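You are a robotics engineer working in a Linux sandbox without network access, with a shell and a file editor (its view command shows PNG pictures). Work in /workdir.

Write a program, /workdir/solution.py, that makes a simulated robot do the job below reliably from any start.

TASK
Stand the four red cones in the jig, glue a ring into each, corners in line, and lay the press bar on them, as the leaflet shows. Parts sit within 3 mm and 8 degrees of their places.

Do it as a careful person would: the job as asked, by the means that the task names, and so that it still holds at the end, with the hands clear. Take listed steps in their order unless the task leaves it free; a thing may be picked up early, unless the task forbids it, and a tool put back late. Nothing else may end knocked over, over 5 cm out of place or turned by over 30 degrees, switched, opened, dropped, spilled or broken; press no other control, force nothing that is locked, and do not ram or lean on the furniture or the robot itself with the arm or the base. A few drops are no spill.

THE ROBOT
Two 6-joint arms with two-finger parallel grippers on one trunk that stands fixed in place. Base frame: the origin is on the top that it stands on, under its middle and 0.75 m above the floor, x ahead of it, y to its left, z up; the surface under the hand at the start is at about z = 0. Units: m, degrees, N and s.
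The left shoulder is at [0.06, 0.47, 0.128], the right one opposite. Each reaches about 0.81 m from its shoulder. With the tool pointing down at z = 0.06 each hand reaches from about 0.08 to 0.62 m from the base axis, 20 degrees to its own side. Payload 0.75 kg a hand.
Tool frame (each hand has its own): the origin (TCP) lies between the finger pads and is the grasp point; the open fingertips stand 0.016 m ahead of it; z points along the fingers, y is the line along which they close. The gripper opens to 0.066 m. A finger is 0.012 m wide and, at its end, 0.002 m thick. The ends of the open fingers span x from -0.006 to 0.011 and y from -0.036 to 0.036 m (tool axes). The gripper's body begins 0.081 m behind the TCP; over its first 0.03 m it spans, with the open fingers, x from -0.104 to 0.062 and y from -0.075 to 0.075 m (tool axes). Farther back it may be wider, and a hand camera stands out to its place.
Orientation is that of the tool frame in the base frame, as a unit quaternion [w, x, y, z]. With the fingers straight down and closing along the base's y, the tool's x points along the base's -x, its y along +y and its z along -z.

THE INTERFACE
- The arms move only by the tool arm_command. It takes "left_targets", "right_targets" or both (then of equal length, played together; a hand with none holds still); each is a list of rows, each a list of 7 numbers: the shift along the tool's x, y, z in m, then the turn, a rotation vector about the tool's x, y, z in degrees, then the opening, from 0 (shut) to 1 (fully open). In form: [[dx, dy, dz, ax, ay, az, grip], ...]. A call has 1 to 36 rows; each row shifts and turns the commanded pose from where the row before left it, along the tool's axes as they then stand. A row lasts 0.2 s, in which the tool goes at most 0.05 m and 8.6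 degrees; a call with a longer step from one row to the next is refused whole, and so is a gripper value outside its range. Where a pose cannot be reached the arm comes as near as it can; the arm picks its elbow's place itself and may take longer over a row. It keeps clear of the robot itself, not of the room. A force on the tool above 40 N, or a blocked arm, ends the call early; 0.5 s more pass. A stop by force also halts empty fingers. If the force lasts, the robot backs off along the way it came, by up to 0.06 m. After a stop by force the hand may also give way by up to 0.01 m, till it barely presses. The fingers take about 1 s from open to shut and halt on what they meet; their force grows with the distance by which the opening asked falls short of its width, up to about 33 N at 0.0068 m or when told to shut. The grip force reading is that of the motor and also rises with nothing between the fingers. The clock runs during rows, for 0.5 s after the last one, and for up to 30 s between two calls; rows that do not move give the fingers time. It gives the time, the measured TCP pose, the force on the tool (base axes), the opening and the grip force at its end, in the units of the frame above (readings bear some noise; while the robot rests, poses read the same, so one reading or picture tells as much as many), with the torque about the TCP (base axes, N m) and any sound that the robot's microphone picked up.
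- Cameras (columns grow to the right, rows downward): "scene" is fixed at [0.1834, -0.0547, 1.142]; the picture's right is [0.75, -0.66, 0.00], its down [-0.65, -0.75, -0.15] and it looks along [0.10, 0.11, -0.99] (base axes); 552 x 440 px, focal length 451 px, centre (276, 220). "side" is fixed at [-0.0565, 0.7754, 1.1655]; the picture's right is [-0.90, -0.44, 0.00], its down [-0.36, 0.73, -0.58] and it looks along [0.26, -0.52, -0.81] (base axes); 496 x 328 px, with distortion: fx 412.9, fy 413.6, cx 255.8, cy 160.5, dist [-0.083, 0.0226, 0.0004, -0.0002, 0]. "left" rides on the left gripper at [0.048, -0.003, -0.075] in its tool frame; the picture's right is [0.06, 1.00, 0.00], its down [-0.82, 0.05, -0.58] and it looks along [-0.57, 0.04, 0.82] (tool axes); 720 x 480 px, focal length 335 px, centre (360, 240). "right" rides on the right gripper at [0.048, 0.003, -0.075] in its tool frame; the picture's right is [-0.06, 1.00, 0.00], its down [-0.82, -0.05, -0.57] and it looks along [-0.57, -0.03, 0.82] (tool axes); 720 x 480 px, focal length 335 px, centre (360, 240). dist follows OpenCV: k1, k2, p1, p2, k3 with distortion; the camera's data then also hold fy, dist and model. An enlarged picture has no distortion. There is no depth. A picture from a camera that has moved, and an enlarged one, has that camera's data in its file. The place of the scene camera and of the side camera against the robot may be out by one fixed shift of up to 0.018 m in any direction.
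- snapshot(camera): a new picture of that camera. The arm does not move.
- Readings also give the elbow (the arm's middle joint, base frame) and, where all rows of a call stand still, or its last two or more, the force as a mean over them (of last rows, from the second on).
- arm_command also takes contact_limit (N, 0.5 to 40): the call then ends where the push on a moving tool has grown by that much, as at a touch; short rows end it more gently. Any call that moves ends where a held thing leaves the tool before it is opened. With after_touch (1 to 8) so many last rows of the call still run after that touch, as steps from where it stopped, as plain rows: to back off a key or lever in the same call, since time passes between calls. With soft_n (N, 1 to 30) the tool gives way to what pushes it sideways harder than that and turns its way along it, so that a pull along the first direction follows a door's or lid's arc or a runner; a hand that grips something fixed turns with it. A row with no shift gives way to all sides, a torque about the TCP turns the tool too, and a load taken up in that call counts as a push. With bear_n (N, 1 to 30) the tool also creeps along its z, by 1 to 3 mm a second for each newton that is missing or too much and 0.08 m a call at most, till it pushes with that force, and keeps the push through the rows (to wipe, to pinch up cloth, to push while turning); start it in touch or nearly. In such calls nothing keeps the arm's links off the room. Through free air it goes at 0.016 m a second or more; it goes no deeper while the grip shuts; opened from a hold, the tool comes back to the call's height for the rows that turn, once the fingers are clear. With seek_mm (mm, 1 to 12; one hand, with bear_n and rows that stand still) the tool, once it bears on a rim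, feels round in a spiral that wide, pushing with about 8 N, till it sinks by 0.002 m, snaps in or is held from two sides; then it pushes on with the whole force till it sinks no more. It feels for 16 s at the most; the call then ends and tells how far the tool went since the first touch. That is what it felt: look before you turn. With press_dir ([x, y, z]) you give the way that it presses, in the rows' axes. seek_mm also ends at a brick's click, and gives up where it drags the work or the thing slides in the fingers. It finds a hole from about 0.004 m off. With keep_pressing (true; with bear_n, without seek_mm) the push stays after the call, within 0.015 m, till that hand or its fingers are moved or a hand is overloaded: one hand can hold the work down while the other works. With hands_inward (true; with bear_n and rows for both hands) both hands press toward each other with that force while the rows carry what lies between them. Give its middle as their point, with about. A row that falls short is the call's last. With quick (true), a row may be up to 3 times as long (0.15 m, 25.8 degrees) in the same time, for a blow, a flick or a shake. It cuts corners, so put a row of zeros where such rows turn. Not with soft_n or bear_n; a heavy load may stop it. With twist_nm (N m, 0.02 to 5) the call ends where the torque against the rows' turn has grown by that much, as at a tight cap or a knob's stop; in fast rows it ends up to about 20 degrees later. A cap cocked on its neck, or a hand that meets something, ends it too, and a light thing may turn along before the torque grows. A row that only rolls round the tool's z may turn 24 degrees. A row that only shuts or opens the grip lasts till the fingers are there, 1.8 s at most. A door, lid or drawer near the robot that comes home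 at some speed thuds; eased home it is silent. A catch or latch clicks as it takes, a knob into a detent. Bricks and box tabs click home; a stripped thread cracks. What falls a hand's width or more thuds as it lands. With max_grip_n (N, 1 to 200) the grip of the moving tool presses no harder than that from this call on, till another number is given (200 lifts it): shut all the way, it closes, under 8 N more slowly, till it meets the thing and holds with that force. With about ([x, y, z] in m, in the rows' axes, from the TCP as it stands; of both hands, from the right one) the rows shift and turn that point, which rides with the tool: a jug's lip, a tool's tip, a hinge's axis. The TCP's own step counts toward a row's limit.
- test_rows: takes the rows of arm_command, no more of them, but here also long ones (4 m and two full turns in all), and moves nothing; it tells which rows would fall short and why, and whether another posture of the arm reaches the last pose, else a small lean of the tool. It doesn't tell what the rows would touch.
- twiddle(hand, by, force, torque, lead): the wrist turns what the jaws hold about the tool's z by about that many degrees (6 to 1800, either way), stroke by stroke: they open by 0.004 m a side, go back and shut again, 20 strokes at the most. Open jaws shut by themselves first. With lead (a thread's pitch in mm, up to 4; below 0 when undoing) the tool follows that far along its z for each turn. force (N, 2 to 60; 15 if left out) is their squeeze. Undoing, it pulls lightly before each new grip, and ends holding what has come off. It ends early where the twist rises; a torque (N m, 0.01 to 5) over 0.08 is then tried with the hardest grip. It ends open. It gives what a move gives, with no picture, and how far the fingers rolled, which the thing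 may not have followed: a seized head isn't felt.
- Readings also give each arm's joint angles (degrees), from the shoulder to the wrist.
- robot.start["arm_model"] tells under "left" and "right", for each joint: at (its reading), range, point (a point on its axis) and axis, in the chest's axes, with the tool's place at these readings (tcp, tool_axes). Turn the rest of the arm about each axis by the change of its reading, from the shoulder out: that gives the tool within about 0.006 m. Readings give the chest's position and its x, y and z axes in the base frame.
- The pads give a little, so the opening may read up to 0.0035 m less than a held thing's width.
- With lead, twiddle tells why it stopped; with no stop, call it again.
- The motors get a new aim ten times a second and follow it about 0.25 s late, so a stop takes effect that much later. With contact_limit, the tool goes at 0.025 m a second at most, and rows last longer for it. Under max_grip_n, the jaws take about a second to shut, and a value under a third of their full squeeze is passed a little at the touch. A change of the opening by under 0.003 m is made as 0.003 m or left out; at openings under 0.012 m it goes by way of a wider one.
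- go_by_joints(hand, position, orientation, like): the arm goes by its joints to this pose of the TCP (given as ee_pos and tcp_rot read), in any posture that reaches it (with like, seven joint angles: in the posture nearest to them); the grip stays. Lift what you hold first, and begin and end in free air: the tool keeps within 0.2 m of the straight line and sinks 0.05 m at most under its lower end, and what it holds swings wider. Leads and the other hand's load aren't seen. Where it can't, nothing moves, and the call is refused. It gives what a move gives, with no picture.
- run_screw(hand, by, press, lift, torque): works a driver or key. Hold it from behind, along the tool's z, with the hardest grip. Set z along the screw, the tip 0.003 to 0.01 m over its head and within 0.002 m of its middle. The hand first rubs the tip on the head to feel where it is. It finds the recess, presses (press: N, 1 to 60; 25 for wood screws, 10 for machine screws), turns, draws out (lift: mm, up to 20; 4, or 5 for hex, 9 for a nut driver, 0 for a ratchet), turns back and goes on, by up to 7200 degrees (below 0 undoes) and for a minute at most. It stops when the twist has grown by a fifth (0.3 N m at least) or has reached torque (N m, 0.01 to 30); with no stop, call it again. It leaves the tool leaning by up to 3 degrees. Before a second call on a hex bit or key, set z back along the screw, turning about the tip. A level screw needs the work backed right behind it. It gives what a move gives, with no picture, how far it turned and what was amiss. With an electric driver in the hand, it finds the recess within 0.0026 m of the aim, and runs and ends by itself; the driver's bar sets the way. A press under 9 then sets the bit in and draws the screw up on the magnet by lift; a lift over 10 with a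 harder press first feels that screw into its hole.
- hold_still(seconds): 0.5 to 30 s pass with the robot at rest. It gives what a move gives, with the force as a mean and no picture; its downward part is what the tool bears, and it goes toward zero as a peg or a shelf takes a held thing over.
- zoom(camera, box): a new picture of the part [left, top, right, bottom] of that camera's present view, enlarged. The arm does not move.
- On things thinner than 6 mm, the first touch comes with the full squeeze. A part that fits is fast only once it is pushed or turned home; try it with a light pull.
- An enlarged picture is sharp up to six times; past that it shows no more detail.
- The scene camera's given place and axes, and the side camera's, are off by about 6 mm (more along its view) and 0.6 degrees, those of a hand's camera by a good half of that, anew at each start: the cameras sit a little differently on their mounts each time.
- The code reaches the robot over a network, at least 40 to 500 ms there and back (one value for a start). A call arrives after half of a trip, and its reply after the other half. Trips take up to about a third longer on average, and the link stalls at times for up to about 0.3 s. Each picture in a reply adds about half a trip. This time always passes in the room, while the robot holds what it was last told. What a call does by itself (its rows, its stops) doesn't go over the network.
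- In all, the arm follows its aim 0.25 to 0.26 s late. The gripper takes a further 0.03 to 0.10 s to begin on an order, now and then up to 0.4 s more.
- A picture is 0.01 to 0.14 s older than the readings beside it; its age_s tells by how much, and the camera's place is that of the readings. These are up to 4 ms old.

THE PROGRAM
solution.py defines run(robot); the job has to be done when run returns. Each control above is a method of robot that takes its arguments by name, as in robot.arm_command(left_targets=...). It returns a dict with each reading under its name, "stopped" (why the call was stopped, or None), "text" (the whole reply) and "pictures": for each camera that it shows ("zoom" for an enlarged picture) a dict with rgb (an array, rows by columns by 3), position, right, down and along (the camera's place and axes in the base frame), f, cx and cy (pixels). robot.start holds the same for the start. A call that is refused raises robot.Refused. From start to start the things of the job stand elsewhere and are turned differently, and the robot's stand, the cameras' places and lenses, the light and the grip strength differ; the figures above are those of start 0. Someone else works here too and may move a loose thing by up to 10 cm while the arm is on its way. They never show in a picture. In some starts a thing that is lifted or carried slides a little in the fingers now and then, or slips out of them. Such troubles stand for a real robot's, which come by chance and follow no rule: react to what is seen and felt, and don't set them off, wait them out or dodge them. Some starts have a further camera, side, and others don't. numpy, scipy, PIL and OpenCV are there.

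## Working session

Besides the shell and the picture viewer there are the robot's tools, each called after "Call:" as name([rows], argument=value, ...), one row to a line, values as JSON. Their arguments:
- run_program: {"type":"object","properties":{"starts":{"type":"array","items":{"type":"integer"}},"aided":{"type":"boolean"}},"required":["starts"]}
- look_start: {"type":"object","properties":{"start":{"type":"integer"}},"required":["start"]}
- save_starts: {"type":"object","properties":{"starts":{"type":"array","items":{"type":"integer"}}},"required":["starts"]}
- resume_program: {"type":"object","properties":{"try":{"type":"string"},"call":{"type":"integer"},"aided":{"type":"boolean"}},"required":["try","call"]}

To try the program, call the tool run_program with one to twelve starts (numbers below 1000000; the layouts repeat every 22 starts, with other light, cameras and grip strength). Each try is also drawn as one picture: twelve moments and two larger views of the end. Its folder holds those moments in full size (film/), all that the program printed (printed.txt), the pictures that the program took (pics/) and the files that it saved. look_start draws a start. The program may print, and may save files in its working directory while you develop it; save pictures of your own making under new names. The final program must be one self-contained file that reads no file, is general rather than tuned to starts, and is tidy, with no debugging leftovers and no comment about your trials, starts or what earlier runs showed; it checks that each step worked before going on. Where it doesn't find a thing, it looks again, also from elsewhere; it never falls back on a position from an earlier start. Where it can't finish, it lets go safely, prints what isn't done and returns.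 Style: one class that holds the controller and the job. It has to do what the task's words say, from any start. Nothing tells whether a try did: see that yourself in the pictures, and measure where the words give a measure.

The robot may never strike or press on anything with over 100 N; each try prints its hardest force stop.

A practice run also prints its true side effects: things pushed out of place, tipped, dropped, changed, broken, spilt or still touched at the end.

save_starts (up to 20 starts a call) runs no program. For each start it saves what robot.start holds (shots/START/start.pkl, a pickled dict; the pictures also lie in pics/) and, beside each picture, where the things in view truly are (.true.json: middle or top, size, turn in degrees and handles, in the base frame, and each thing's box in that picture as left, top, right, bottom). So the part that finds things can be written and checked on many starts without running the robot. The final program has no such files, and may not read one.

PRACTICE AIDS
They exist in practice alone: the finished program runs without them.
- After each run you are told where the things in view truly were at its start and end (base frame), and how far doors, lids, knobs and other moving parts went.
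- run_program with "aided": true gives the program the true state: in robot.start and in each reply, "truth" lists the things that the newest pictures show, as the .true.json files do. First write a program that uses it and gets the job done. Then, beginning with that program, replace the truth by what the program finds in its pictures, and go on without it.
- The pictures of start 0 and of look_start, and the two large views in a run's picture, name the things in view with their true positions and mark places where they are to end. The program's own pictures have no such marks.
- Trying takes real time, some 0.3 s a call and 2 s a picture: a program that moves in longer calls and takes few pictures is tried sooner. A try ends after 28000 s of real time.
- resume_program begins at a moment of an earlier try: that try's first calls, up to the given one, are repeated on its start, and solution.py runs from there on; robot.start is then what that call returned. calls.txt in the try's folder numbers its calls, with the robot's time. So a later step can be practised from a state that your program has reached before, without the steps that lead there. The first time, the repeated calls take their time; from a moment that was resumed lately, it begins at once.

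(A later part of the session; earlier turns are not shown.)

```bash
cd /workdir && cat src/f_core.py
```

```text
# ---------------------------------------------------------------- the controller

JOINT_DOUBT = spread(0.5, 0.6, 0.6, 1.8, 1.6, 3.2)
SLACK = spread(0.5, 0.5, 0.5, 1.8, 1.8, 1.8)
FIT_NOISE = spread(0.2, 0.2, 0.2, 0.3, 0.3, 0.3)
ON_BENCH = spread(0.2, 0.2, 14, 14, 14, 0.3)
TUMBLING = spread(13, 13, 13, 11, 11, 11)
IN_HAND = spread(7, 7, 7, 5, 5, 5)
CREEP = spread(0.3, 0.3, 0.3, 0.2, 0.2, 0.2)
MARGIN = 0.022
STAND_OFF = 0.075
WITHDRAWAL = 0.055
PARKED = np.array([0.0, -22, 82, 0, 112, 0])
LOOKOUTS = np.array([(0.3, -0.3, 0), (0.3, 0.3, 0), (0.15, -0.15, 0), (0.15, 0.15, 0),
                     (0.45, -0.1, 0), (0.4, -0.52, 0), (0.4, 0.52, 0)])
SEAT_HEIGHT = {"cone": 0.1165, "ring": 0.1005, "bar": 0.1165}
BAR_ON_PINS = PIN_TOP - SEAT_HEIGHT["bar"] - HOLES[0, 2]  # above its seat, where it meets the pins
RING_BITE = 0.007
RING_ORDER = (3, 2, 1, 0)
# The stretches of a seat that a bead of glue may cover: a cost and the directions of their ends.
ARCS = ((0, -120, 120), (0, -60, 120), (0, -120, 60), (40, -30, 120), (40, -120, 30))
OPEN_TIME = 52  # seconds within which a ring must follow its glue
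MOST_STEPS = 36


def seats_of(label, socket):
    """The poses on the jig, all as good as each other, in which a part is to end."""
    y, turns = (0, (0, 180)) if label == "bar" else (SOCKET_Y[socket], range(0, 360, 60))
    return [pose((0, y, SEAT_HEIGHT[label]), turn(yaw * Z)) for yaw in turns]


def glue_spot(socket, direction):
    """The middle of a cone's seat in a flat or a corner, on the jig."""
    radius = 0.0286 if direction % 60 == 0 else 0.0318
    return carry(seats_of("cone", socket)[0] @ spin(direction * Z), [radius, 0, -0.0044])


def levelled(label, place):
    """The pose nearest to a place in which a thing rests on the bench in its usual way."""
    rest = KINDS[label].rest
    spot = max((place @ spin(yaw * Z) @ inv(rest) for yaw in range(0, 360, 60)),
               key=lambda frame: frame[2, 2].round(6))
    return pose(spot[:3, 3] * [1, 1, 0], turn(heading(spot[:, 0]) * Z)) @ rest


def is_at_rest(label, place):
    level = levelled(label, place)
    sides = [angle_between(place[:3, 0], turn(yaw * level[:3, 2]) @ level[:3, 0])
             for yaw in range(0, 360, 60)]
    tilt = angle_between(place[:3, 2], level[:3, 2])
    return (max(min(sides) / 2, tilt) < KINDS[label].steady
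            and abs(place - level)[2, 3] < 0.005 + tilt / 4000)


def lowest_point(parts, place):
    return min(carry(place, part.corners)[:, 2].min() for part in parts)


def pinch(height, yaw, slant, pad, roll=0):
    """The tool's pose on a thing, with a point (x, z) of the pads at a height on its axis."""
    return pose((0, 0, height), tool_axes(yaw, slant, roll)) @ pose((-pad[0], 0, -pad[1]))


def ring_pinch(slant):
    """Across two flats, with just the fingers' ends below the rim."""
    lean = np.radians(abs(slant))
    bite = (RING_BITE - 0.0045 * np.sin(lean)) / np.cos(lean)
    return pinch(0.016, 30, slant, (0.0045, 0.016 - bite))


def wall_pinch(yaw, radius, height, slant, roll):
    """Over a ring's sloping wall, with the end of one finger inside it and of one beneath."""
    return spin(yaw * Z) @ pose(-radius * X) @ pinch(height, 0, slant, (0.004, 0.016), roll)


def landings(label, grasp, opening):
    """The best ways, with their costs, to hold a thing over the bench in order to let it go.

    Where the hand can't hold it as it rests, it leans or hangs a little above, to right itself.
    """
    sort, ways = KINDS[label], []
    for lean in GRIPS[label].leans:
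        tools = [sort.rest @ spin(yaw * Z) @ grasp @ spin(lean * Y) for yaw in range(0, 360, 60)]
        tool = min(tools, key=lambda tool: tool[2, 2].round(6))
        tool = raised(tool, -lowest_point(sort.parts, tool @ inv(grasp)))
        body, slant = placed_balls(tool, GRIPPER), angle_between(tool[:3, 2], -Z)
        drop = max(0, 0.003 - (body[:, 2] - body[:, 3]).min(),
                   -lowest_point(fingertips(opening), tool))
        if slant < 82 and drop < (0.003 if label == "bottle" else 0.04):
            cost = 40 * abs(lean) + 30000 * drop + 60 * max(0, slant - 70)
            ways.append((cost, raised(tool, drop) @ inv(grasp)))
    return sorted(ways, key=lambda way: way[0])[:3]


HEXAGONAL = [(0, yaw) for yaw in range(0, 360, 60)]

# How each kind is handled: the grasps and the turns about its axis that give others, both with a
# cost; the grip's opening, width and force; the pace at which it is carried; the heights above
# its seat at which it arrives and is let go; the leans from which it falls back to rest.
GRIPS = {
    "cone": Record(
        grasps=[(abs(slant - 65) / 2 + roll / 6, pinch(-0.0325, 0, slant, (pad, 0.004), roll))
                for slant in (58, 71, 85, 100) for roll, pad in ((0, -0.0045), (180, 0.0135))],
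        turns=HEXAGONAL, opening=FULL_OPENING, widths=(0.042, 0.063), force=15, pace=0.8,
        hover=0.075, release=0.005, leans=range(-45, 46, 15)),
    "bottle": Record(
        grasps=[(4 * abs(68 - slant) + cost, pinch(0.043, 0, slant, (0.004, pad)))
                for slant in (52, 60, 68, 74) for cost, pad in ((0, 0.004), (400, 0.0095))],
        turns=[(60 * abs(np.sin(2 * yaw)) + 50 * abs(np.sin(yaw)), np.degrees(yaw))
               for yaw in np.radians(range(0, 360, 15))],
        opening=FULL_OPENING, widths=(0.0165, 0.04), force=19, pace=1.25,
        leans=(-10, -5, 0, 5, 10, -90, 90)),
    "ring": Record(
        grasps=[(abs(slant - 8) / 2, ring_pinch(slant)) for slant in (-28, -15, 0, 15, 30, 42)],
        turns=HEXAGONAL, opening=FULL_OPENING, widths=(0.052, 0.061), force=12, pace=1.1,
        hover=0.045, release=RING_BITE + 0.003, leans=range(-90, 91, 10)),
    "bar": Record(
        grasps=[(abs(slant - 15), pinch(0.037, 90, slant, (0.0045, 0.009)))
                for slant in (0, 8, 16, 28)],
        turns=[(0, 0), (0, 180)], opening=0.036, widths=(0.014, 0.023), force=200, pace=0.7,
        hover=0.06, release=0.001, leans=(-8, 0, 8)),
}

# The further grasps, and what else differs, for a thing that has fallen and may lie anyhow.
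# A bottle that can't be stood up from where it lies is first laid down elsewhere.
AFTER_A_FALL = {
    "cone": [dict(grasps=[(cost, pinch(height, 0, slant, (0.0045, 0.005)))
                          for slant in range(60, 301, 15)
                          for cost, height in ((30, -0.042), (120, -0.06))],
                  widths=(0.025, 0.063))],
    "bottle": [dict(grasps=[(cost, pinch(height, 0, slant, (0.004, pad)))
                            for slant in range(-168, 181, 12) for cost, height, pad in spots],
                    opening=opening, widths=(0.009, 0.04), **changes)
               for opening, spots, changes in (
                   (0.05, [(20, 0.043, 0.009), (100, 0.025, 0.009), (400, 0.035, 0.013)], {}),
                   (0.03, [(0, 0.069, 0.011)], {}),
                   (0.023, [(0, 0.069, 0.011), (100, 0.069, 0.0132)],
                    dict(turns=[(0, yaw) for yaw in np.arange(0, 360, 7.5)])))],
    "ring": [dict(grasps=[(cost, pinch(0.0153, 30, slant, (0.0045, 0.016 - bite)))
                          for slant in range(-165, 181, 15)
                          for cost, bite in ((30, 0.006), (300, 0.002), (600, -0.003))
                          if bite > 0 or 45 < abs(slant) < 135]),
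             dict(grasps=[(cost, wall_pinch(*spot, slant, roll))
                          for slant in (40, 47, 54) for roll in (-90, 90)
                          for cost, *spot in ((0, 0, 0.0225, 0.0108), (0, 30, 0.023, 0.01),
                                              (60, 30, 0.025, 0.0105))],
                  opening=0.017, widths=(0.005, 0.013), force=8)],
    "bar": [dict(grasps=[(30 + abs(slant), pinch(0.037, 90, slant, (0.0045, 0.009)))
                         for slant in (-30, -15, 45)])],
}


def stray_grip(label, attempt):
    """How to take a thing that lies amiss: in any way in which it can then be set down."""
    changes = AFTER_A_FALL[label][attempt % len(AFTER_A_FALL[label])]
    grip = Record(**{**vars(GRIPS[label]), **changes})
    grasps = grip.grasps + GRIPS[label].grasps * ("opening" not in changes)
    grip.grasps = [(cost + way[0], grasp) for cost, grasp in grasps
                   for way in landings(label, grasp, grip.opening)[:1]]
    return grip


class Assembly:
    """The robot's belief about the bench, its moves and the job.

    The belief is a Kalman filter over a tree of frames: hands, cameras and things, each placed
    in its parent. A step that goes wrong raises RuntimeError and is tried again after a new look.
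    """

    def __init__(self, robot):
        self.robot = robot
        self.nodes, self.arms, self.slots = {}, {}, {}
        self.seated, self.homes, self.last_seen = {}, {}, {}
        self.handled, self.away = set(), set()
        self.fresh_until, self.last_let_go, self.unglued = [0.0] * 4, 0.0, []
        self.calibrated, self.upset, self.tries = False, False, Counter()
        self.doubt = np.zeros((0, 0))
        self.random = np.random.default_rng(0)
        pictures = robot.start["pictures"]
        self.white = {camera: white_of(pictures[camera]) for camera in ("scene", *SIDE)}
        self.lenses = {camera: lens_of(pictures[camera]) for camera in self.white}
        self.set_node("scene camera", None, camera_pose(pictures["scene"]),
                      spread(0.7, 0.7, 0.6, 11, 11, 12))
        for hand in SIDE:
            self.arms[hand] = Record(offsets=np.zeros(6), grip=1.0, opening=FULL_OPENING, load=None,
                                     sag=np.zeros(6), way_out=[], shunned=[], adrift=False)
            self.set_doubt(hand + " joints", JOINT_DOUBT)
            self.set_node(hand, None, np.eye(4), SLACK)
            self.set_node(hand + " camera", hand, CAMERA_MOUNT[hand],
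                          spread(0.3, 0.3, 0.3, 2.7, 2.7, 2.7))
        self.take_readings(robot.start)
        for hand in SIDE:
            self.restart_command(hand)

    # ------------------------------------------------------------ belief

    def set_doubt(self, name, doubt):
        if name not in self.slots:
            self.slots[name] = slice(len(self.doubt), len(self.doubt) + 6)
            self.doubt = np.pad(self.doubt, (0, 6))
        slot = self.slots[name]
        self.doubt[slot], self.doubt[:, slot] = 0, 0
        self.doubt[slot, slot] = doubt

    def add_doubt(self, name, doubt):
        self.doubt[self.slots[name], self.slots[name]] += doubt

    def set_node(self, name, parent, local, doubt, wander=IN_HAND):
        """wander is how far the thing may have strayed when it isn't seen where it should be."""
        self.nodes[name] = Record(parent=parent, local=local, wander=wander)
        self.set_doubt(name, doubt)

    def forget(self, name):
        """A thing isn't where it was believed to be."""
        self.last_seen[label_of(name)] = self.place(name)[:3, 3]
        del self.nodes[name]

    def things(self, sort=None):
        return [name for name in self.nodes if label_of(name) in ([sort] if sort else KINDS)]

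    def loose(self, sort=None):
        return [name for name in self.things(sort)
                if self.nodes[name].parent is None and name != "jig"]

    def joints(self, hand):
        return self.arms[hand].reading + self.arms[hand].offsets

    def place(self, name):
        """A frame's pose in the base frame."""
        if name is None:
            return np.eye(4)
        node = self.nodes[name]
        above = chain(name, self.joints(name))[-1] if name in SIDE else self.place(node.parent)
        return above @ node.local

    def seen_from(self, origin, name):
        return inv(self.place(origin)) @ self.place(name)

    def slopes(self, name, origin=None):
        """Derivative, by the filter's state, of a frame's twist against another frame."""
        slopes = np.zeros((6, len(self.doubt)))
        if name in SIDE:
            back = inv(self.place(name))
            slopes[:, self.slots[name + " joints"]] = np.transpose(
                [adjoint(back @ frame)[:, :3] @ axis
                 for frame, axis in zip(chain(name, self.joints(name)), AXES)])
        elif self.nodes[name].parent:
            slopes = adjoint(inv(self.nodes[name].local)) @ self.slopes(self.nodes[name].parent)
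        slopes[:, self.slots[name]] += np.eye(6)
        if origin:
            slopes -= adjoint(self.seen_from(name, origin)) @ self.slopes(origin)
        return slopes

    def doubt_between(self, origin, name):
        slopes = self.slopes(name, origin)
        return slopes @ self.doubt @ slopes.T + FIT_NOISE

    def hand_over(self, name, parent, doubt, wander=IN_HAND):
        """From now on the thing rides with another frame."""
        change = np.eye(len(self.doubt))
        change[self.slots[name]] = self.slopes(name, parent)
        self.doubt = change @ self.doubt @ change.T
        self.nodes[name] = Record(parent=parent, local=self.seen_from(parent, name), wander=wander)
        self.add_doubt(name, doubt)

    def weigh(self, camera, name, fit):
        """The change of state that a fit calls for, the doubt it removes and how odd it is."""
        noise = FIT_NOISE * (max(0, 0.8 - fit.share) / 0.06) ** 2
        if name not in SIDE:
            depth = np.r_[0, 0, 0, 1000 * kind_of(name).rough * inv(fit.relative)[:3, 3]]
            noise += np.outer(depth, depth)
            if camera == "scene camera":
                noise += np.outer(kind_of(name).vague, kind_of(name).vague)
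        slopes, prior = self.slopes(name, camera), inv(self.doubt_between(camera, name) + noise)
        miss = to_twist(inv(self.seen_from(camera, name)) @ fit.relative)
        left = inv(fit.information + prior)
        twist = left @ (fit.information @ miss + fit.pull)
        gain = self.doubt @ slopes.T @ prior
        return gain @ twist, gain @ (inv(prior) - left) @ gain.T, twist @ prior @ twist

    def absorb(self, camera, name, fit, wanted=True):
        """Takes a fit into the belief, unless it is too odd to be true; tells which.

        The odd fit of a wanted thing means that it has strayed or, on the jig, that the hand has.
        """
        change, removed, oddness = self.weigh(camera, name, fit)
        if oddness > 22:
            hand = self.nodes[camera].parent
            if name == "jig" or name in self.seated.values():
                if hand and oddness < 150:
                    self.add_doubt(hand, 4 * SLACK)
            elif wanted:
                self.add_doubt(name, 4 * self.nodes[name].wander)
            change, removed, oddness = self.weigh(camera, name, fit)
            if oddness > 45:
                return False
        self.doubt -= (removed + removed.T) / 2
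        for other, node in self.nodes.items():
            node.local = node.local @ from_twist(change[self.slots[other]])
        for hand, arm in self.arms.items():
            arm.offsets = arm.offsets + change[self.slots[hand + " joints"]]
        return True

    def fade_slack(self, hand, degrees):
< truncated lines 305-485 >
...ptions = KINDS[label], self.missing(label)[0], []
        for fit in self.match_tumbled(view, label, spot):
            place = self.supported(view, label, fit)
            if place is not None and fit.share > 0.8 * sort.usual:
                check = fit_model(overview, sort.parts, inv(overview.frame) @ place, IN_HAND / 3,
                                  self.blockers(overview, None), tries=0)
                options.append((fit.worth + check.worth, place))
        if options:
            place = max(options, key=lambda option: option[0])[1]
            if is_at_rest(label, place):
                self.set_on_bench(name, place, sort.steady)
            else:
                self.set_node(name, None, place, IN_HAND)
            if self.observe(view, name):
                self.observe(overview, name)
            else:
                del self.nodes[name]

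    def calibrate_camera(self, hand):
        """Finds how the hand's camera sits, from the fingertips that it sees."""
        view = self.snapshot(hand)
        fit = fit_model(view, fingertips(self.arms[hand].width), self.seen_from(view.camera, hand),
                        self.doubt_between(view.camera, hand), good=0.9)
        if fit.share > 0.6:
            self.absorb(view.camera, hand, fit)

    # ------------------------------------------------------------ keeping clear

    def arm_balls(self, hand, joints=None, opening=0.0):
        frames = chain(hand, self.joints(hand) if joints is None else joints)
        fingers = finger_balls(max(self.arms[hand].width, opening))
        limbs = ((1, UPPER_ARM), (3, FOREARM), (6, GRIPPER), (6, fingers))
        return np.concatenate([placed_balls(frames[k], balls) for k, balls in limbs], -2)

    def gaps(self, hand, path, touched=(), load=None):
        """For each posture and obstacle, the least distance from the arm and its load to it.

        Fingers and load may come near the touched things. load is a thing and its pose in the
        hand; without one, the fingers are taken to be open.
        """
        arm, path = self.arms[hand], np.atleast_2d(path)
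        opening = max(arm.width, 0 if load else arm.opening)
        balls = self.arm_balls(hand, path, opening)
        fingers = finger_balls(opening, KNUCKLE if "bench" in touched else FINGER)
        as_read = placed_balls(chain(hand, path - arm.offsets)[-1], np.vstack([GRIPPER, fingers]))
        upper, body = len(UPPER_ARM), len(UPPER_ARM) + len(FOREARM) + len(GRIPPER)
        if load:
            carried = placed_balls(chain(hand, path)[-1] @ load[1], kind_of(load[0]).balls)
            balls = np.concatenate([balls, carried], 1)
        checks = [(parts, place, balls[:, upper:]) for parts, place in STANDS + [(POLE, pose())]]
        checks += [(FLOOR, pose(), balls[:, :body if "bench" in touched else None]),
                   (NO_ENTRY, FOOTING[hand], as_read)]
        if "jig" in self.nodes:
            bench = pose(self.place("jig")[:3, 3])
            checks += [(WALLS, bench, balls), (LEAFLET, bench, balls[:, :body])]
        for name in self.things():
            if name != arm.load and not (load and name == load[0]):
                checks.append((kind_of(name).parts, self.place(name),
                               balls[:, :body if name in touched else None]))
        other = self.arm_balls(other_hand(hand))
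        apart = norm(balls[:, :body, None, :3] - other[:, :3], axis=-1)
        apart = (apart - balls[:, :body, None, 3] - other[:, 3]).min((1, 2)) - 0.02
        return np.stack([gap_to_model(*check).min(1) for check in checks] + [apart], 1)

    def posture(self, hand, tool):
        """The joint angles that bring the tool to a pose; None if the arm can't take them."""
        joints = solve_arm(hand, tool @ inv(self.nodes[hand].local))
        return None if joints is None or leeway(joints) < 0 else joints

    def strain(self, hand, tools, touched=(), load=None, leave=0.0):
        """A cost of passing through these tool poses, once the other arm is out of the way.

        It is high near joint limits and obstacles, and where the arm has been stopped before.
        """
        path = [self.posture(hand, tool) for tool in tools]
        if any(joints is None for joints in path) or abs(np.diff(path, axis=0)).max(initial=0) > 45:
            return np.inf
        gaps, room = self.gaps(hand, path, touched, load).min(0)[:-1], leeway(np.array(path))
        if gaps.min() < -leave or room < 3:
            return np.inf
        failures = sum(abs(path - joints).max(1).min() < 12 for joints in self.arms[hand].shunned)
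        return 150 * ((ramp(-gaps, -0.025, 0) ** 2).sum() + ramp(-room, -20, 0) ** 2 + failures)

    def load_of(self, hand):
        name = self.arms[hand].load
        return name and (name, self.nodes[name].local)

    def tracks(self, first, last, loaded):
        """Rough ways between two points: straight and, for a load, round the jig's near side."""
        tracks = [np.array([first, last])]
        if loaded:
            x, y, _ = self.place("jig")[:3, 3]
            ends = tracks[0].clip([-1, y - 0.28, -1], [x - 0.085, y + 0.28, 1])
            corners = ends + 0.04 * np.sign(ends[::-1] - ends) * Y * (abs(ends[:, 1:2] - y) < 0.17)
            tracks += [np.vstack([first, corners[picked], last]) for picked in ([0], [1], [0, 1])]
        return tracks

    def route(self, hand, start, goal):
        """A path of joint angles from the start to the goal that keeps clear of everything.

        Arches over some rough ways are tried first; the best is then bent at random.
        A load is carried low, not far and over free bench.
        """
        load = self.load_of(hand)
        ends = self.gaps(hand, [start, goal], load=load)
        outlines = [carry(self.place(name), kind_of(name).balls[:, :3])[:, :2]
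                    for name in self.things() if name != self.arms[hand].load]
        crowd = KDTree(np.vstack(outlines + [[0, 0]]))

        def drafted(stops):
            path = np.vstack([np.linspace(a, b, 2 + int(abs(b - a).max() / 2))
                              for a, b in zip((start, *stops), (*stops, goal))])
            cost = 4 * efforts(hand, path).sum()
            if load:
                points = chain(hand, path)[-1][:, :3, 3]
                hazard = 4 * points[:, 2] + 4 * ramp(-crowd.query(points[:, :2])[0], -0.045, -0.015)
                cost += 150 * hazard[1:] @ norm(np.diff(points, axis=0), axis=1)
            return Record(stops=stops, path=path, cost=cost)

        def better(best, way):
            if way.cost < best.cost:
                gone = np.r_[0, np.cumsum(abs(np.diff(way.path, axis=0)).max(1))][:, None]
                wanted = np.minimum(ends[0] + (gone - 3) / 1200,
                                    ends[1] + (gone[-1] - gone - 3) / 1200)
                gaps = self.gaps(hand, way.path, load=load)
                lack = (wanted.clip(max=MARGIN) - gaps).clip(min=0) * 1000
                way.touches = (gaps < np.minimum(0.004, ends.min(0) - 0.002)).any()
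                way.clear = lack.max() < 3 and not way.touches
                way.cost += (lack ** 2 * (1 + 9 * ramp(-gaps, -0.012, 0))).sum() + 500 * way.touches
            return min(best, way, key=lambda way: way.cost)

        best = better(Record(cost=np.inf), drafted(np.linspace(start, goal, 7)[1:-1]))
        if load or not best.clear:
            tracks = self.tracks(*chain(hand, [start, goal])[-1][:, :3, 3], load)
            drafts = map(drafted, arches(hand, start, goal, tracks))
            for way in sorted(drafts, key=lambda way: way.cost):
                best = better(best, way)
        for trial in range(900):
            if best.clear or trial >= 100 and not best.touches:
                return best.path
            moved = self.random.random((len(best.stops), 1)) < 0.4
            bend = moved * self.random.standard_normal(6) * self.random.choice((2, 5, 12))
            best = better(best, drafted(np.clip(best.stops + bend, LOWEST, HIGHEST)))
        raise RuntimeError(f"the {hand} arm finds no free way")

    # ------------------------------------------------------------ moving

    def take_readings(self, reply):
        self.clock = reply["time_s"]
        for hand, arm in self.arms.items():
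            w, x, y, z = reply[hand + "_tcp_rot"]
            arm.tool = pose(reply[hand + "_ee_pos"], Rotation.from_quat([x, y, z, w]).as_matrix())
            arm.width = reply[hand + "_gripper_width"]
            arm.reading = np.delete(reply[hand + "_joint angles"], 2) * joint_signs(hand)
            finer = solve_arm(hand, arm.tool)
            if finer is not None and abs(finer - arm.reading).max() < 0.6:
                arm.reading = finer

    def restart_command(self, hand):
        """At the start and after a stop, the commanded pose is the measured one."""
        arm = self.arms[hand]
        arm.command, arm.commanded_tool, arm.lean = arm.reading, arm.tool, np.zeros(6)

    def send(self, hand, rows, **options):
        """Plays rows and checks that the arm wasn't stopped and that it still has its load."""
        arm = self.arms[hand]
        before = arm.reading
        reply = self.robot.arm_command(**{hand + "_targets": rows}, **options)
        self.take_readings(reply)
        self.fade_slack(hand, abs(arm.reading - before).sum())
        stopped = reply["stopped"] or ""
        short = "out of reach" in reply["text"] and np.any(np.array(rows)[:, :6])
        if stopped or short:
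            self.restart_command(hand)
            arm.adrift = not stopped
        if "left the tool" in stopped:
            # The load may only have turned, as the fingers will show once they rest.
            self.take_readings(self.robot.hold_still(seconds=1.0))
        if arm.load and arm.width < arm.least_width / 2:
            name, arm.load, self.last_let_go = arm.load, None, self.clock
            self.forget(name)
            raise RuntimeError(f"the {name} slipped out of the fingers")
        if stopped or short:
            arm.shunned.append(self.joints(hand))
            raise RuntimeError(f"the {hand} arm was stopped: {stopped or 'out of reach'}")
        if arm.load:
            self.add_doubt(arm.load, CREEP)

    def realign(self, hand):
        """After a move that fell short the commanded pose is unknown, till it is given outright."""
        arm = self.arms[hand]
        x, y, z, w = Rotation.from_matrix(arm.commanded_tool[:3, :3]).as_quat().tolist()
        self.take_readings(self.robot.go_by_joints(
            hand=hand, position=arm.commanded_tool[:3, 3].tolist(), orientation=[w, x, y, z],
            like=np.insert(arm.command * joint_signs(hand), 2, 0).tolist()))
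        arm.adrift = False

    def play(self, hand, path, speed, pressing=False):
        """Runs the arm along a path of joint angles.

        Each joint's command leads by the play that friction leaves it, on the side to which it
        last moved, and by its sag, which shows only while the arm isn't pressing on something.
        """
        arm = self.arms[hand]
        aim = self.joints(hand)
        if not pressing:
            arm.sag = arm.command - aim - PLAY * arm.lean
        rows, arm.way_out = [], []
        for joints in paced(hand, path, speed):
            moves = abs(joints - aim) > 0.07
            arm.lean = np.where(moves, np.sign(joints - aim), arm.lean)
            aim = np.where(moves, joints, aim)
            arm.command = aim + arm.sag + PLAY * arm.lean
            goal = chain(hand, arm.command)[-1]
            whole = inv(arm.commanded_tool) @ goal
            pieces = 1 + int(max(norm(whole[:3, 3]) / 0.049, norm(rotvec(whole)) / 8.5))
            for tool in between(arm.commanded_tool, goal, pieces):
                step = inv(arm.commanded_tool) @ tool
                rows.append([*map(float, step[:3, 3]), *map(float, rotvec(step)), arm.grip])
                arm.commanded_tool = tool
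        for first in range(0, len(rows), 36):
            self.send(hand, rows[first:first + 36])

    def line(self, hand, *tools):
        """A path of joint angles through tool poses, in straight lines."""
        path, last = [self.joints(hand)], self.place(hand)
        for tool in tools:
            whole = inv(last) @ tool
            count = 1 + int(max(norm(whole[:3, 3]) / 0.01, norm(rotvec(whole)) / 3))
            path += [solve_arm(hand, step @ inv(self.nodes[hand].local))
                     for step in between(last, tool, count)]
            last = tool
        if any(joints is None or leeway(joints) < -3 for joints in path[1:]):
            raise RuntimeError(f"the {hand} arm can't reach there")

    def retreat(self, hand, *tools):
        """A line away from something; where that is out of reach, the shoulder lifts the arm."""
        try:
            return self.line(hand, *tools)
        except RuntimeError:
            reach = max(0.25, norm((self.place(hand)[:3, 3] - SHOULDER[hand])[:2]))
            lifts = np.linspace(0, np.degrees(0.05 / reach), 6)
            return self.joints(hand) - np.outer(lifts, np.eye(6)[1])

    def glide(self, hand, *tools, speed=0.5, pressing=False):
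        self.play(hand, self.line(hand, *tools), speed, pressing)

    def swing(self, hand, goal):
        """Goes to a posture by a free way, after gently leaving what the hand was at."""
        arm = self.arms[hand]
        out = self.retreat(hand, *arm.way_out)
        way = self.route(hand, out[-1], goal)
        pace = GRIPS[label_of(arm.load)].pace if arm.load else 1.25
        speeds = np.repeat([0.7, pace], [len(out), len(way) - 1])
        self.play(hand, np.vstack([out, way]), speeds, pressing=len(out) > 1)

    def travel(self, hand, tool):
        goal = self.posture(hand, tool)
        if goal is None:
            raise RuntimeError(f"the {hand} arm can't reach there")
        self.swing(hand, goal)

    def miss(self, hand, tool):
        """How far the hand is from a tool pose, in mm."""
        twist = to_twist(inv(tool) @ self.place(hand))
        return norm(twist[3:]) + 0.7 * norm(twist[:3])

    def settle(self, hand, tool, within, speed=0.5, tries=5):
        """Glides to a tool pose and corrects till it is within so many mm, unless it is held up."""
        miss = np.inf
        for _ in range(tries):
            self.glide(hand, tool, speed=speed)
            before, miss = miss, self.miss(hand, tool)
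            if miss < within:
                break
            if before > 9 and miss > max(9, 0.85 * before):
                self.arms[hand].shunned.append(self.joints(hand))
                raise RuntimeError(f"something is in the {hand} hand's way")

    def set_grip(self, hand, opening, **options):
        arm = self.arms[hand]
        if arm.grip != opening / FULL_OPENING:
            arm.grip, arm.opening = opening / FULL_OPENING, opening or arm.opening
            self.send(hand, [[0, 0, 0, 0, 0, 0, arm.grip]] * 2, **options)
```

```bash
cd /workdir && sed -n 303,487p src/f_core.py; sed -n 303,316p src/g_job.py
```

```text
    def fade_slack(self, hand, degrees):
        """What the joint offsets don't explain holds only near the posture where it was seen."""
        kept, slot = np.exp(-degrees / 150), self.slots[hand]
        self.nodes[hand].local = from_twist(kept * to_twist(self.nodes[hand].local))
        self.doubt[slot] *= kept
        self.doubt[:, slot] *= kept
        self.add_doubt(hand, (1 - kept ** 2) * SLACK)

    # ------------------------------------------------------------ looking

    def view_of(self, camera, picture):
        view = make_view(picture, self.white[camera], self.place(camera + " camera"))
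        view.source, view.camera = camera, camera + " camera"
        balls = np.vstack([self.arm_balls(hand) for hand in SIDE if hand != camera])
        view.balls = np.c_[carry(inv(view.frame), balls[:, :3]), balls[:, 3] + 0.004]
        return view

    def snapshot(self, camera):
        return self.view_of(camera, self.robot.snapshot(camera=camera)["pictures"][camera])

    def zoom(self, camera, points):
        """An enlarged picture that shows the points."""
        lens = Record(frame=self.place(camera + " camera"), **self.lenses[camera])
        pixels, size = pixel_of(lens, points), lens.size
        half = np.clip((np.ptp(pixels, axis=0) / size).max() * 1.25, 1 / 4, 1) * size / 2
        middle = np.clip((pixels.min(0) + pixels.max(0)) / 2, half, size - half)
        box = [int(round(edge)) for edge in (*(middle - half), *(middle + half))]
        return self.view_of(camera, self.robot.zoom(camera=camera, box=box)["pictures"]["zoom"])

    def models(self, besides=None):
        """The solids that are known to stand about, each with its pose."""
        names = [name for name in self.things() if name != besides]
        return [(kind_of(name).parts, self.place(name)) for name in names] + STANDS

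    def blockers(self, view, name):
        """What may hide a thing in a view, with its pose relative to the camera."""
        models = self.models(name) + [(PLATE, footing) for footing in FOOTING.values()]
        if view.source in SIDE:
            models.append((finger_shadow(self.arms[view.source].width), self.place(view.source)))
        back = inv(self.place(view.camera))
        return [(parts, back @ place) for parts, place in models]

    def observe(self, view, name, wanted=False):
        """Corrects the belief by a thing's edges. None if they are out of sight, False if amiss.

        A wanted thing is also searched for farther from where it should be.
        """
        sort, blockers = kind_of(name), self.blockers(view, name)
        guess, doubt = self.seen_from(view.camera, name), self.doubt_between(view.camera, name)
        if (visible_edges(view, sort.parts, guess, blockers).colours != "any").sum() < sort.least:
            return None
        fit = fit_model(view, sort.parts, guess, 2 * doubt, blockers, sort.usual + 0.13, 6)
        if fit.share < sort.usual + 0.05 and (wanted or name == "jig"):
            doubt = 6 * doubt + (name != "jig") * self.nodes[name].wander
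            wider = fit_model(view, sort.parts, guess, doubt, blockers, sort.usual + 0.05, 10)
            if wider.share > fit.share + 0.08 and wider.count > fit.count:
                fit = wider
        if fit.share < (0.72 if wanted else 0.85) * sort.usual or fit.count < 0.7 * sort.least:
            return False
        return self.absorb(view.camera, name, fit, wanted)

    def read_label(self, view):
        """Turns the belief about the loose bottle if it plainly fits better so; tells whether."""
        node, guess = self.nodes["bottle"], self.seen_from(view.camera, "bottle")
        blockers, doubt = self.blockers(view, "bottle"), spread(0.5, 0.5, 14, 3, 3, 1)
        fits = [fit_model(view, BOTTLE, guess @ spin(yaw * Z), doubt, blockers, tries=0)
                for yaw in range(0, 360, 30)]
        best = max(fits, key=lambda fit: fit.worth)
        if best.worth < 1.3 * fits[0].worth or best.share < 0.9 * KINDS["bottle"].usual:
            return False
        yaw = heading((inv(guess) @ best.relative)[:, 0])
        self.set_node("bottle", None, node.local @ spin(yaw * Z), node.wander, node.wander)
        return True

    def sees(self, hand, name, *others):
        """Whether a new picture of the hand's camera shows a thing; the others help if in sight."""
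        view = self.snapshot(hand)
        for other in others:
            self.observe(view, other)
        seen = self.observe(view, name, True)
        if name in self.loose("bottle") and self.read_label(view):
            seen = self.observe(view, name, True)
        return bool(seen)

    def look_closely(self, camera, point, span, *names):
        """Uses what an enlarged picture round a point shows of the things; gives that picture."""
        view = self.zoom(camera, point + block(*[(-span, span)] * 2, [0]))
        for name in names:
            self.observe(view, name)
        return view

    def is_free(self, view, spot):
        """Whether no known thing, and no part of the robot, lies on the line of sight to a spot."""
        return not (behind_balls(view, carry(inv(view.frame), [spot]))[0] or any(
            hidden(part, carry(inv(place), [spot]), carry(inv(place), view.frame[:3, 3]))[0]
            for parts, place in self.models() for part in parts))

    def room_round(self, balls, hollows=True):
        """Each ball's distance from the bench and from the known solids, hollow or not."""
        return np.min([gap_to_model(parts, place, balls)
                       for parts, place in self.models() + [(FLOOR, pose())]
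                       if hollows or not parts[0].hollow], axis=0)

    def missing(self, *labels):
        return [name for label in labels for name in names_of(label) if name not in self.nodes]

    def spots(self, view, label):
        """Where the view shows patches like those of a kind that no known thing accounts for."""
        return list(colour_spots(view, KINDS[label], map(self.place, self.things(label))))

    def set_on_bench(self, name, place, looseness):
        """Believes a thing to rest at about a place, as flat as it can lie."""
        into = adjoint(inv(kind_of(name).rest))
        doubt = spread(0.2, 0.2, looseness, looseness, looseness, 0.3)
        self.set_node(name, None, levelled(label_of(name), place), into @ doubt @ into.T,
                      into @ ON_BENCH @ into.T)

    def match_resting(self, camera, label, spot):
        """The best fit, in an enlarged picture, of a thing that rests with its patch at a spot."""
        sort, into = KINDS[label], adjoint(inv(KINDS[label].rest))
        view = self.look_closely(camera, spot, sort.span)
        blockers, fits = self.blockers(view, None), []
        doubt = into @ (ON_BENCH + spread(0.6, 0.6, 0, 0, 0, 10)) @ into.T
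        for yaw in sort.headings:
            guess = inv(view.frame) @ pose(spot * [1, 1, 0], turn(yaw * Z)) @ sort.rest
            fits.append(fit_model(view, sort.parts, guess, doubt, blockers, tries=0))
            if len(fits) >= 12 and max(fit.share for fit in fits) > sort.usual:
                break
        return max(fits, key=lambda fit: fit.merit * (fit.count >= 20))

    def discover(self, view, label):
        """Adds the missing things of a kind that the view shows, unless they may have tumbled."""
        sort, fits = KINDS[label], []
        wanted = 0 if self.upset and sort.tumbled else len(self.missing(label))
        spots = filter(partial(self.is_free, view), self.spots(view, label) if wanted else ())
        for spot in itertools.islice(spots, wanted + 5):
            if sum(fit.share > sort.usual for fit in fits) < wanted:
                fits.append(self.match_resting(view.source, label, spot))
        enough = (1 if label == "jig" else 0.8) * sort.usual
        for fit in sorted(fits, key=lambda fit: -fit.merit):
            if self.missing(label) and fit.share > enough and fit.count >= 20:
                name, place = self.missing(label)[0], self.place(view.camera) @ fit.relative
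                if self.is_free(view, carry(place @ inv(sort.rest), sort.height * Z)):
                    self.set_on_bench(name, place, 100)
                    self.absorb(view.camera, name, fit)

    def match_tumbled(self, view, label, spot):
        """The best fits of a thing that lies anyhow with its patch on the line of sight to a spot.

        It is tried as far down that line as it can lie, and on top of what the line meets.
        """
        sort, blockers, fits = KINDS[label], self.blockers(view, None), []
        line = on_plane(view, pixel_of(view, spot), np.arange(0.01, 0.2, 0.005)[:, None])
        deepest = min((point[2] for point in line if self.is_free(view, point)), default=0.2)
        top = line[self.room_round(np.c_[line, 0 * line[:, 0]]) < 0.005, 2].max(initial=0) + 0.005
        for lying in sort.tumbled:
            low, into = max(deepest, -lowest_point(sort.parts, lying)), adjoint(inv(lying))
            doubt = into @ TUMBLING @ into.T
            for height in (low, top)[:1 + (top > low + 0.015)]:
                patch = on_plane(view, pixel_of(view, spot), height)[0]
                guess = inv(view.frame) @ pose(patch) @ lying
                fits.append(fit_model(view, sort.parts, guess, doubt, blockers, tries=0))
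        fits = [fit_model(view, sort.parts, fit.relative, TUMBLING / 2, blockers, 0.9)
                for fit in ranked(fits)[:12]]
        return ranked(fits)

    def supported(self, view, label, fit):
        """A fit's pose, moved along the line of sight, as far as its size leaves open, to where it
        lies on something. None if it would float, or sink into the bench."""
        sort, place = KINDS[label], view.frame @ fit.relative
        sight = place[:3, 3] - view.frame[:3, 3]
        places = np.array([pose(share * sort.rough * sight) @ place
                           for share in np.linspace(-2.5, 2.5, 41)])
        balls = placed_balls(places, sort.balls)
        if balls[0, :, 2].min() < -0.01 or self.room_round(balls[-1]).min() > 0.012:
            return None
        room = self.room_round(balls, hollows=False).min(1)
        return places[abs(room).argmin()] if room.min() < 0 < room.max() else place

    def discover_tumbled(self, view, overview, label, spot):
        """Adds a missing thing that a hand's view shows near a spot, as the overview bears out."""
        sort, name, options = KINDS[label], self.missing(label)[0], []
        for fit in self.match_tumbled(view, label, spot):
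            place = self.supported(view, label, fit)
    def let_go(self, hand, *touched):
        """Opens the hand and plans its way out; fingers that are caught in something rise first."""
        arm = self.arms[hand]
        opening, arm.load = arm.opening, None
        self.set_grip(hand, opening)
        for _ in range(4):
            if arm.width < opening - 0.003:
                self.set_grip(hand, max(arm.width - 0.003, 0))
                self.glide(hand, raised(self.place(hand), 0.003), speed=0.2)
                self.set_grip(hand, opening)
        arm.way_out = self.way_back(hand, self.place(hand), touched)[1]

    def release(self, hand, socket, seat):
        """Lets the load drop into its seat, draws back and checks that it sits there."""
```

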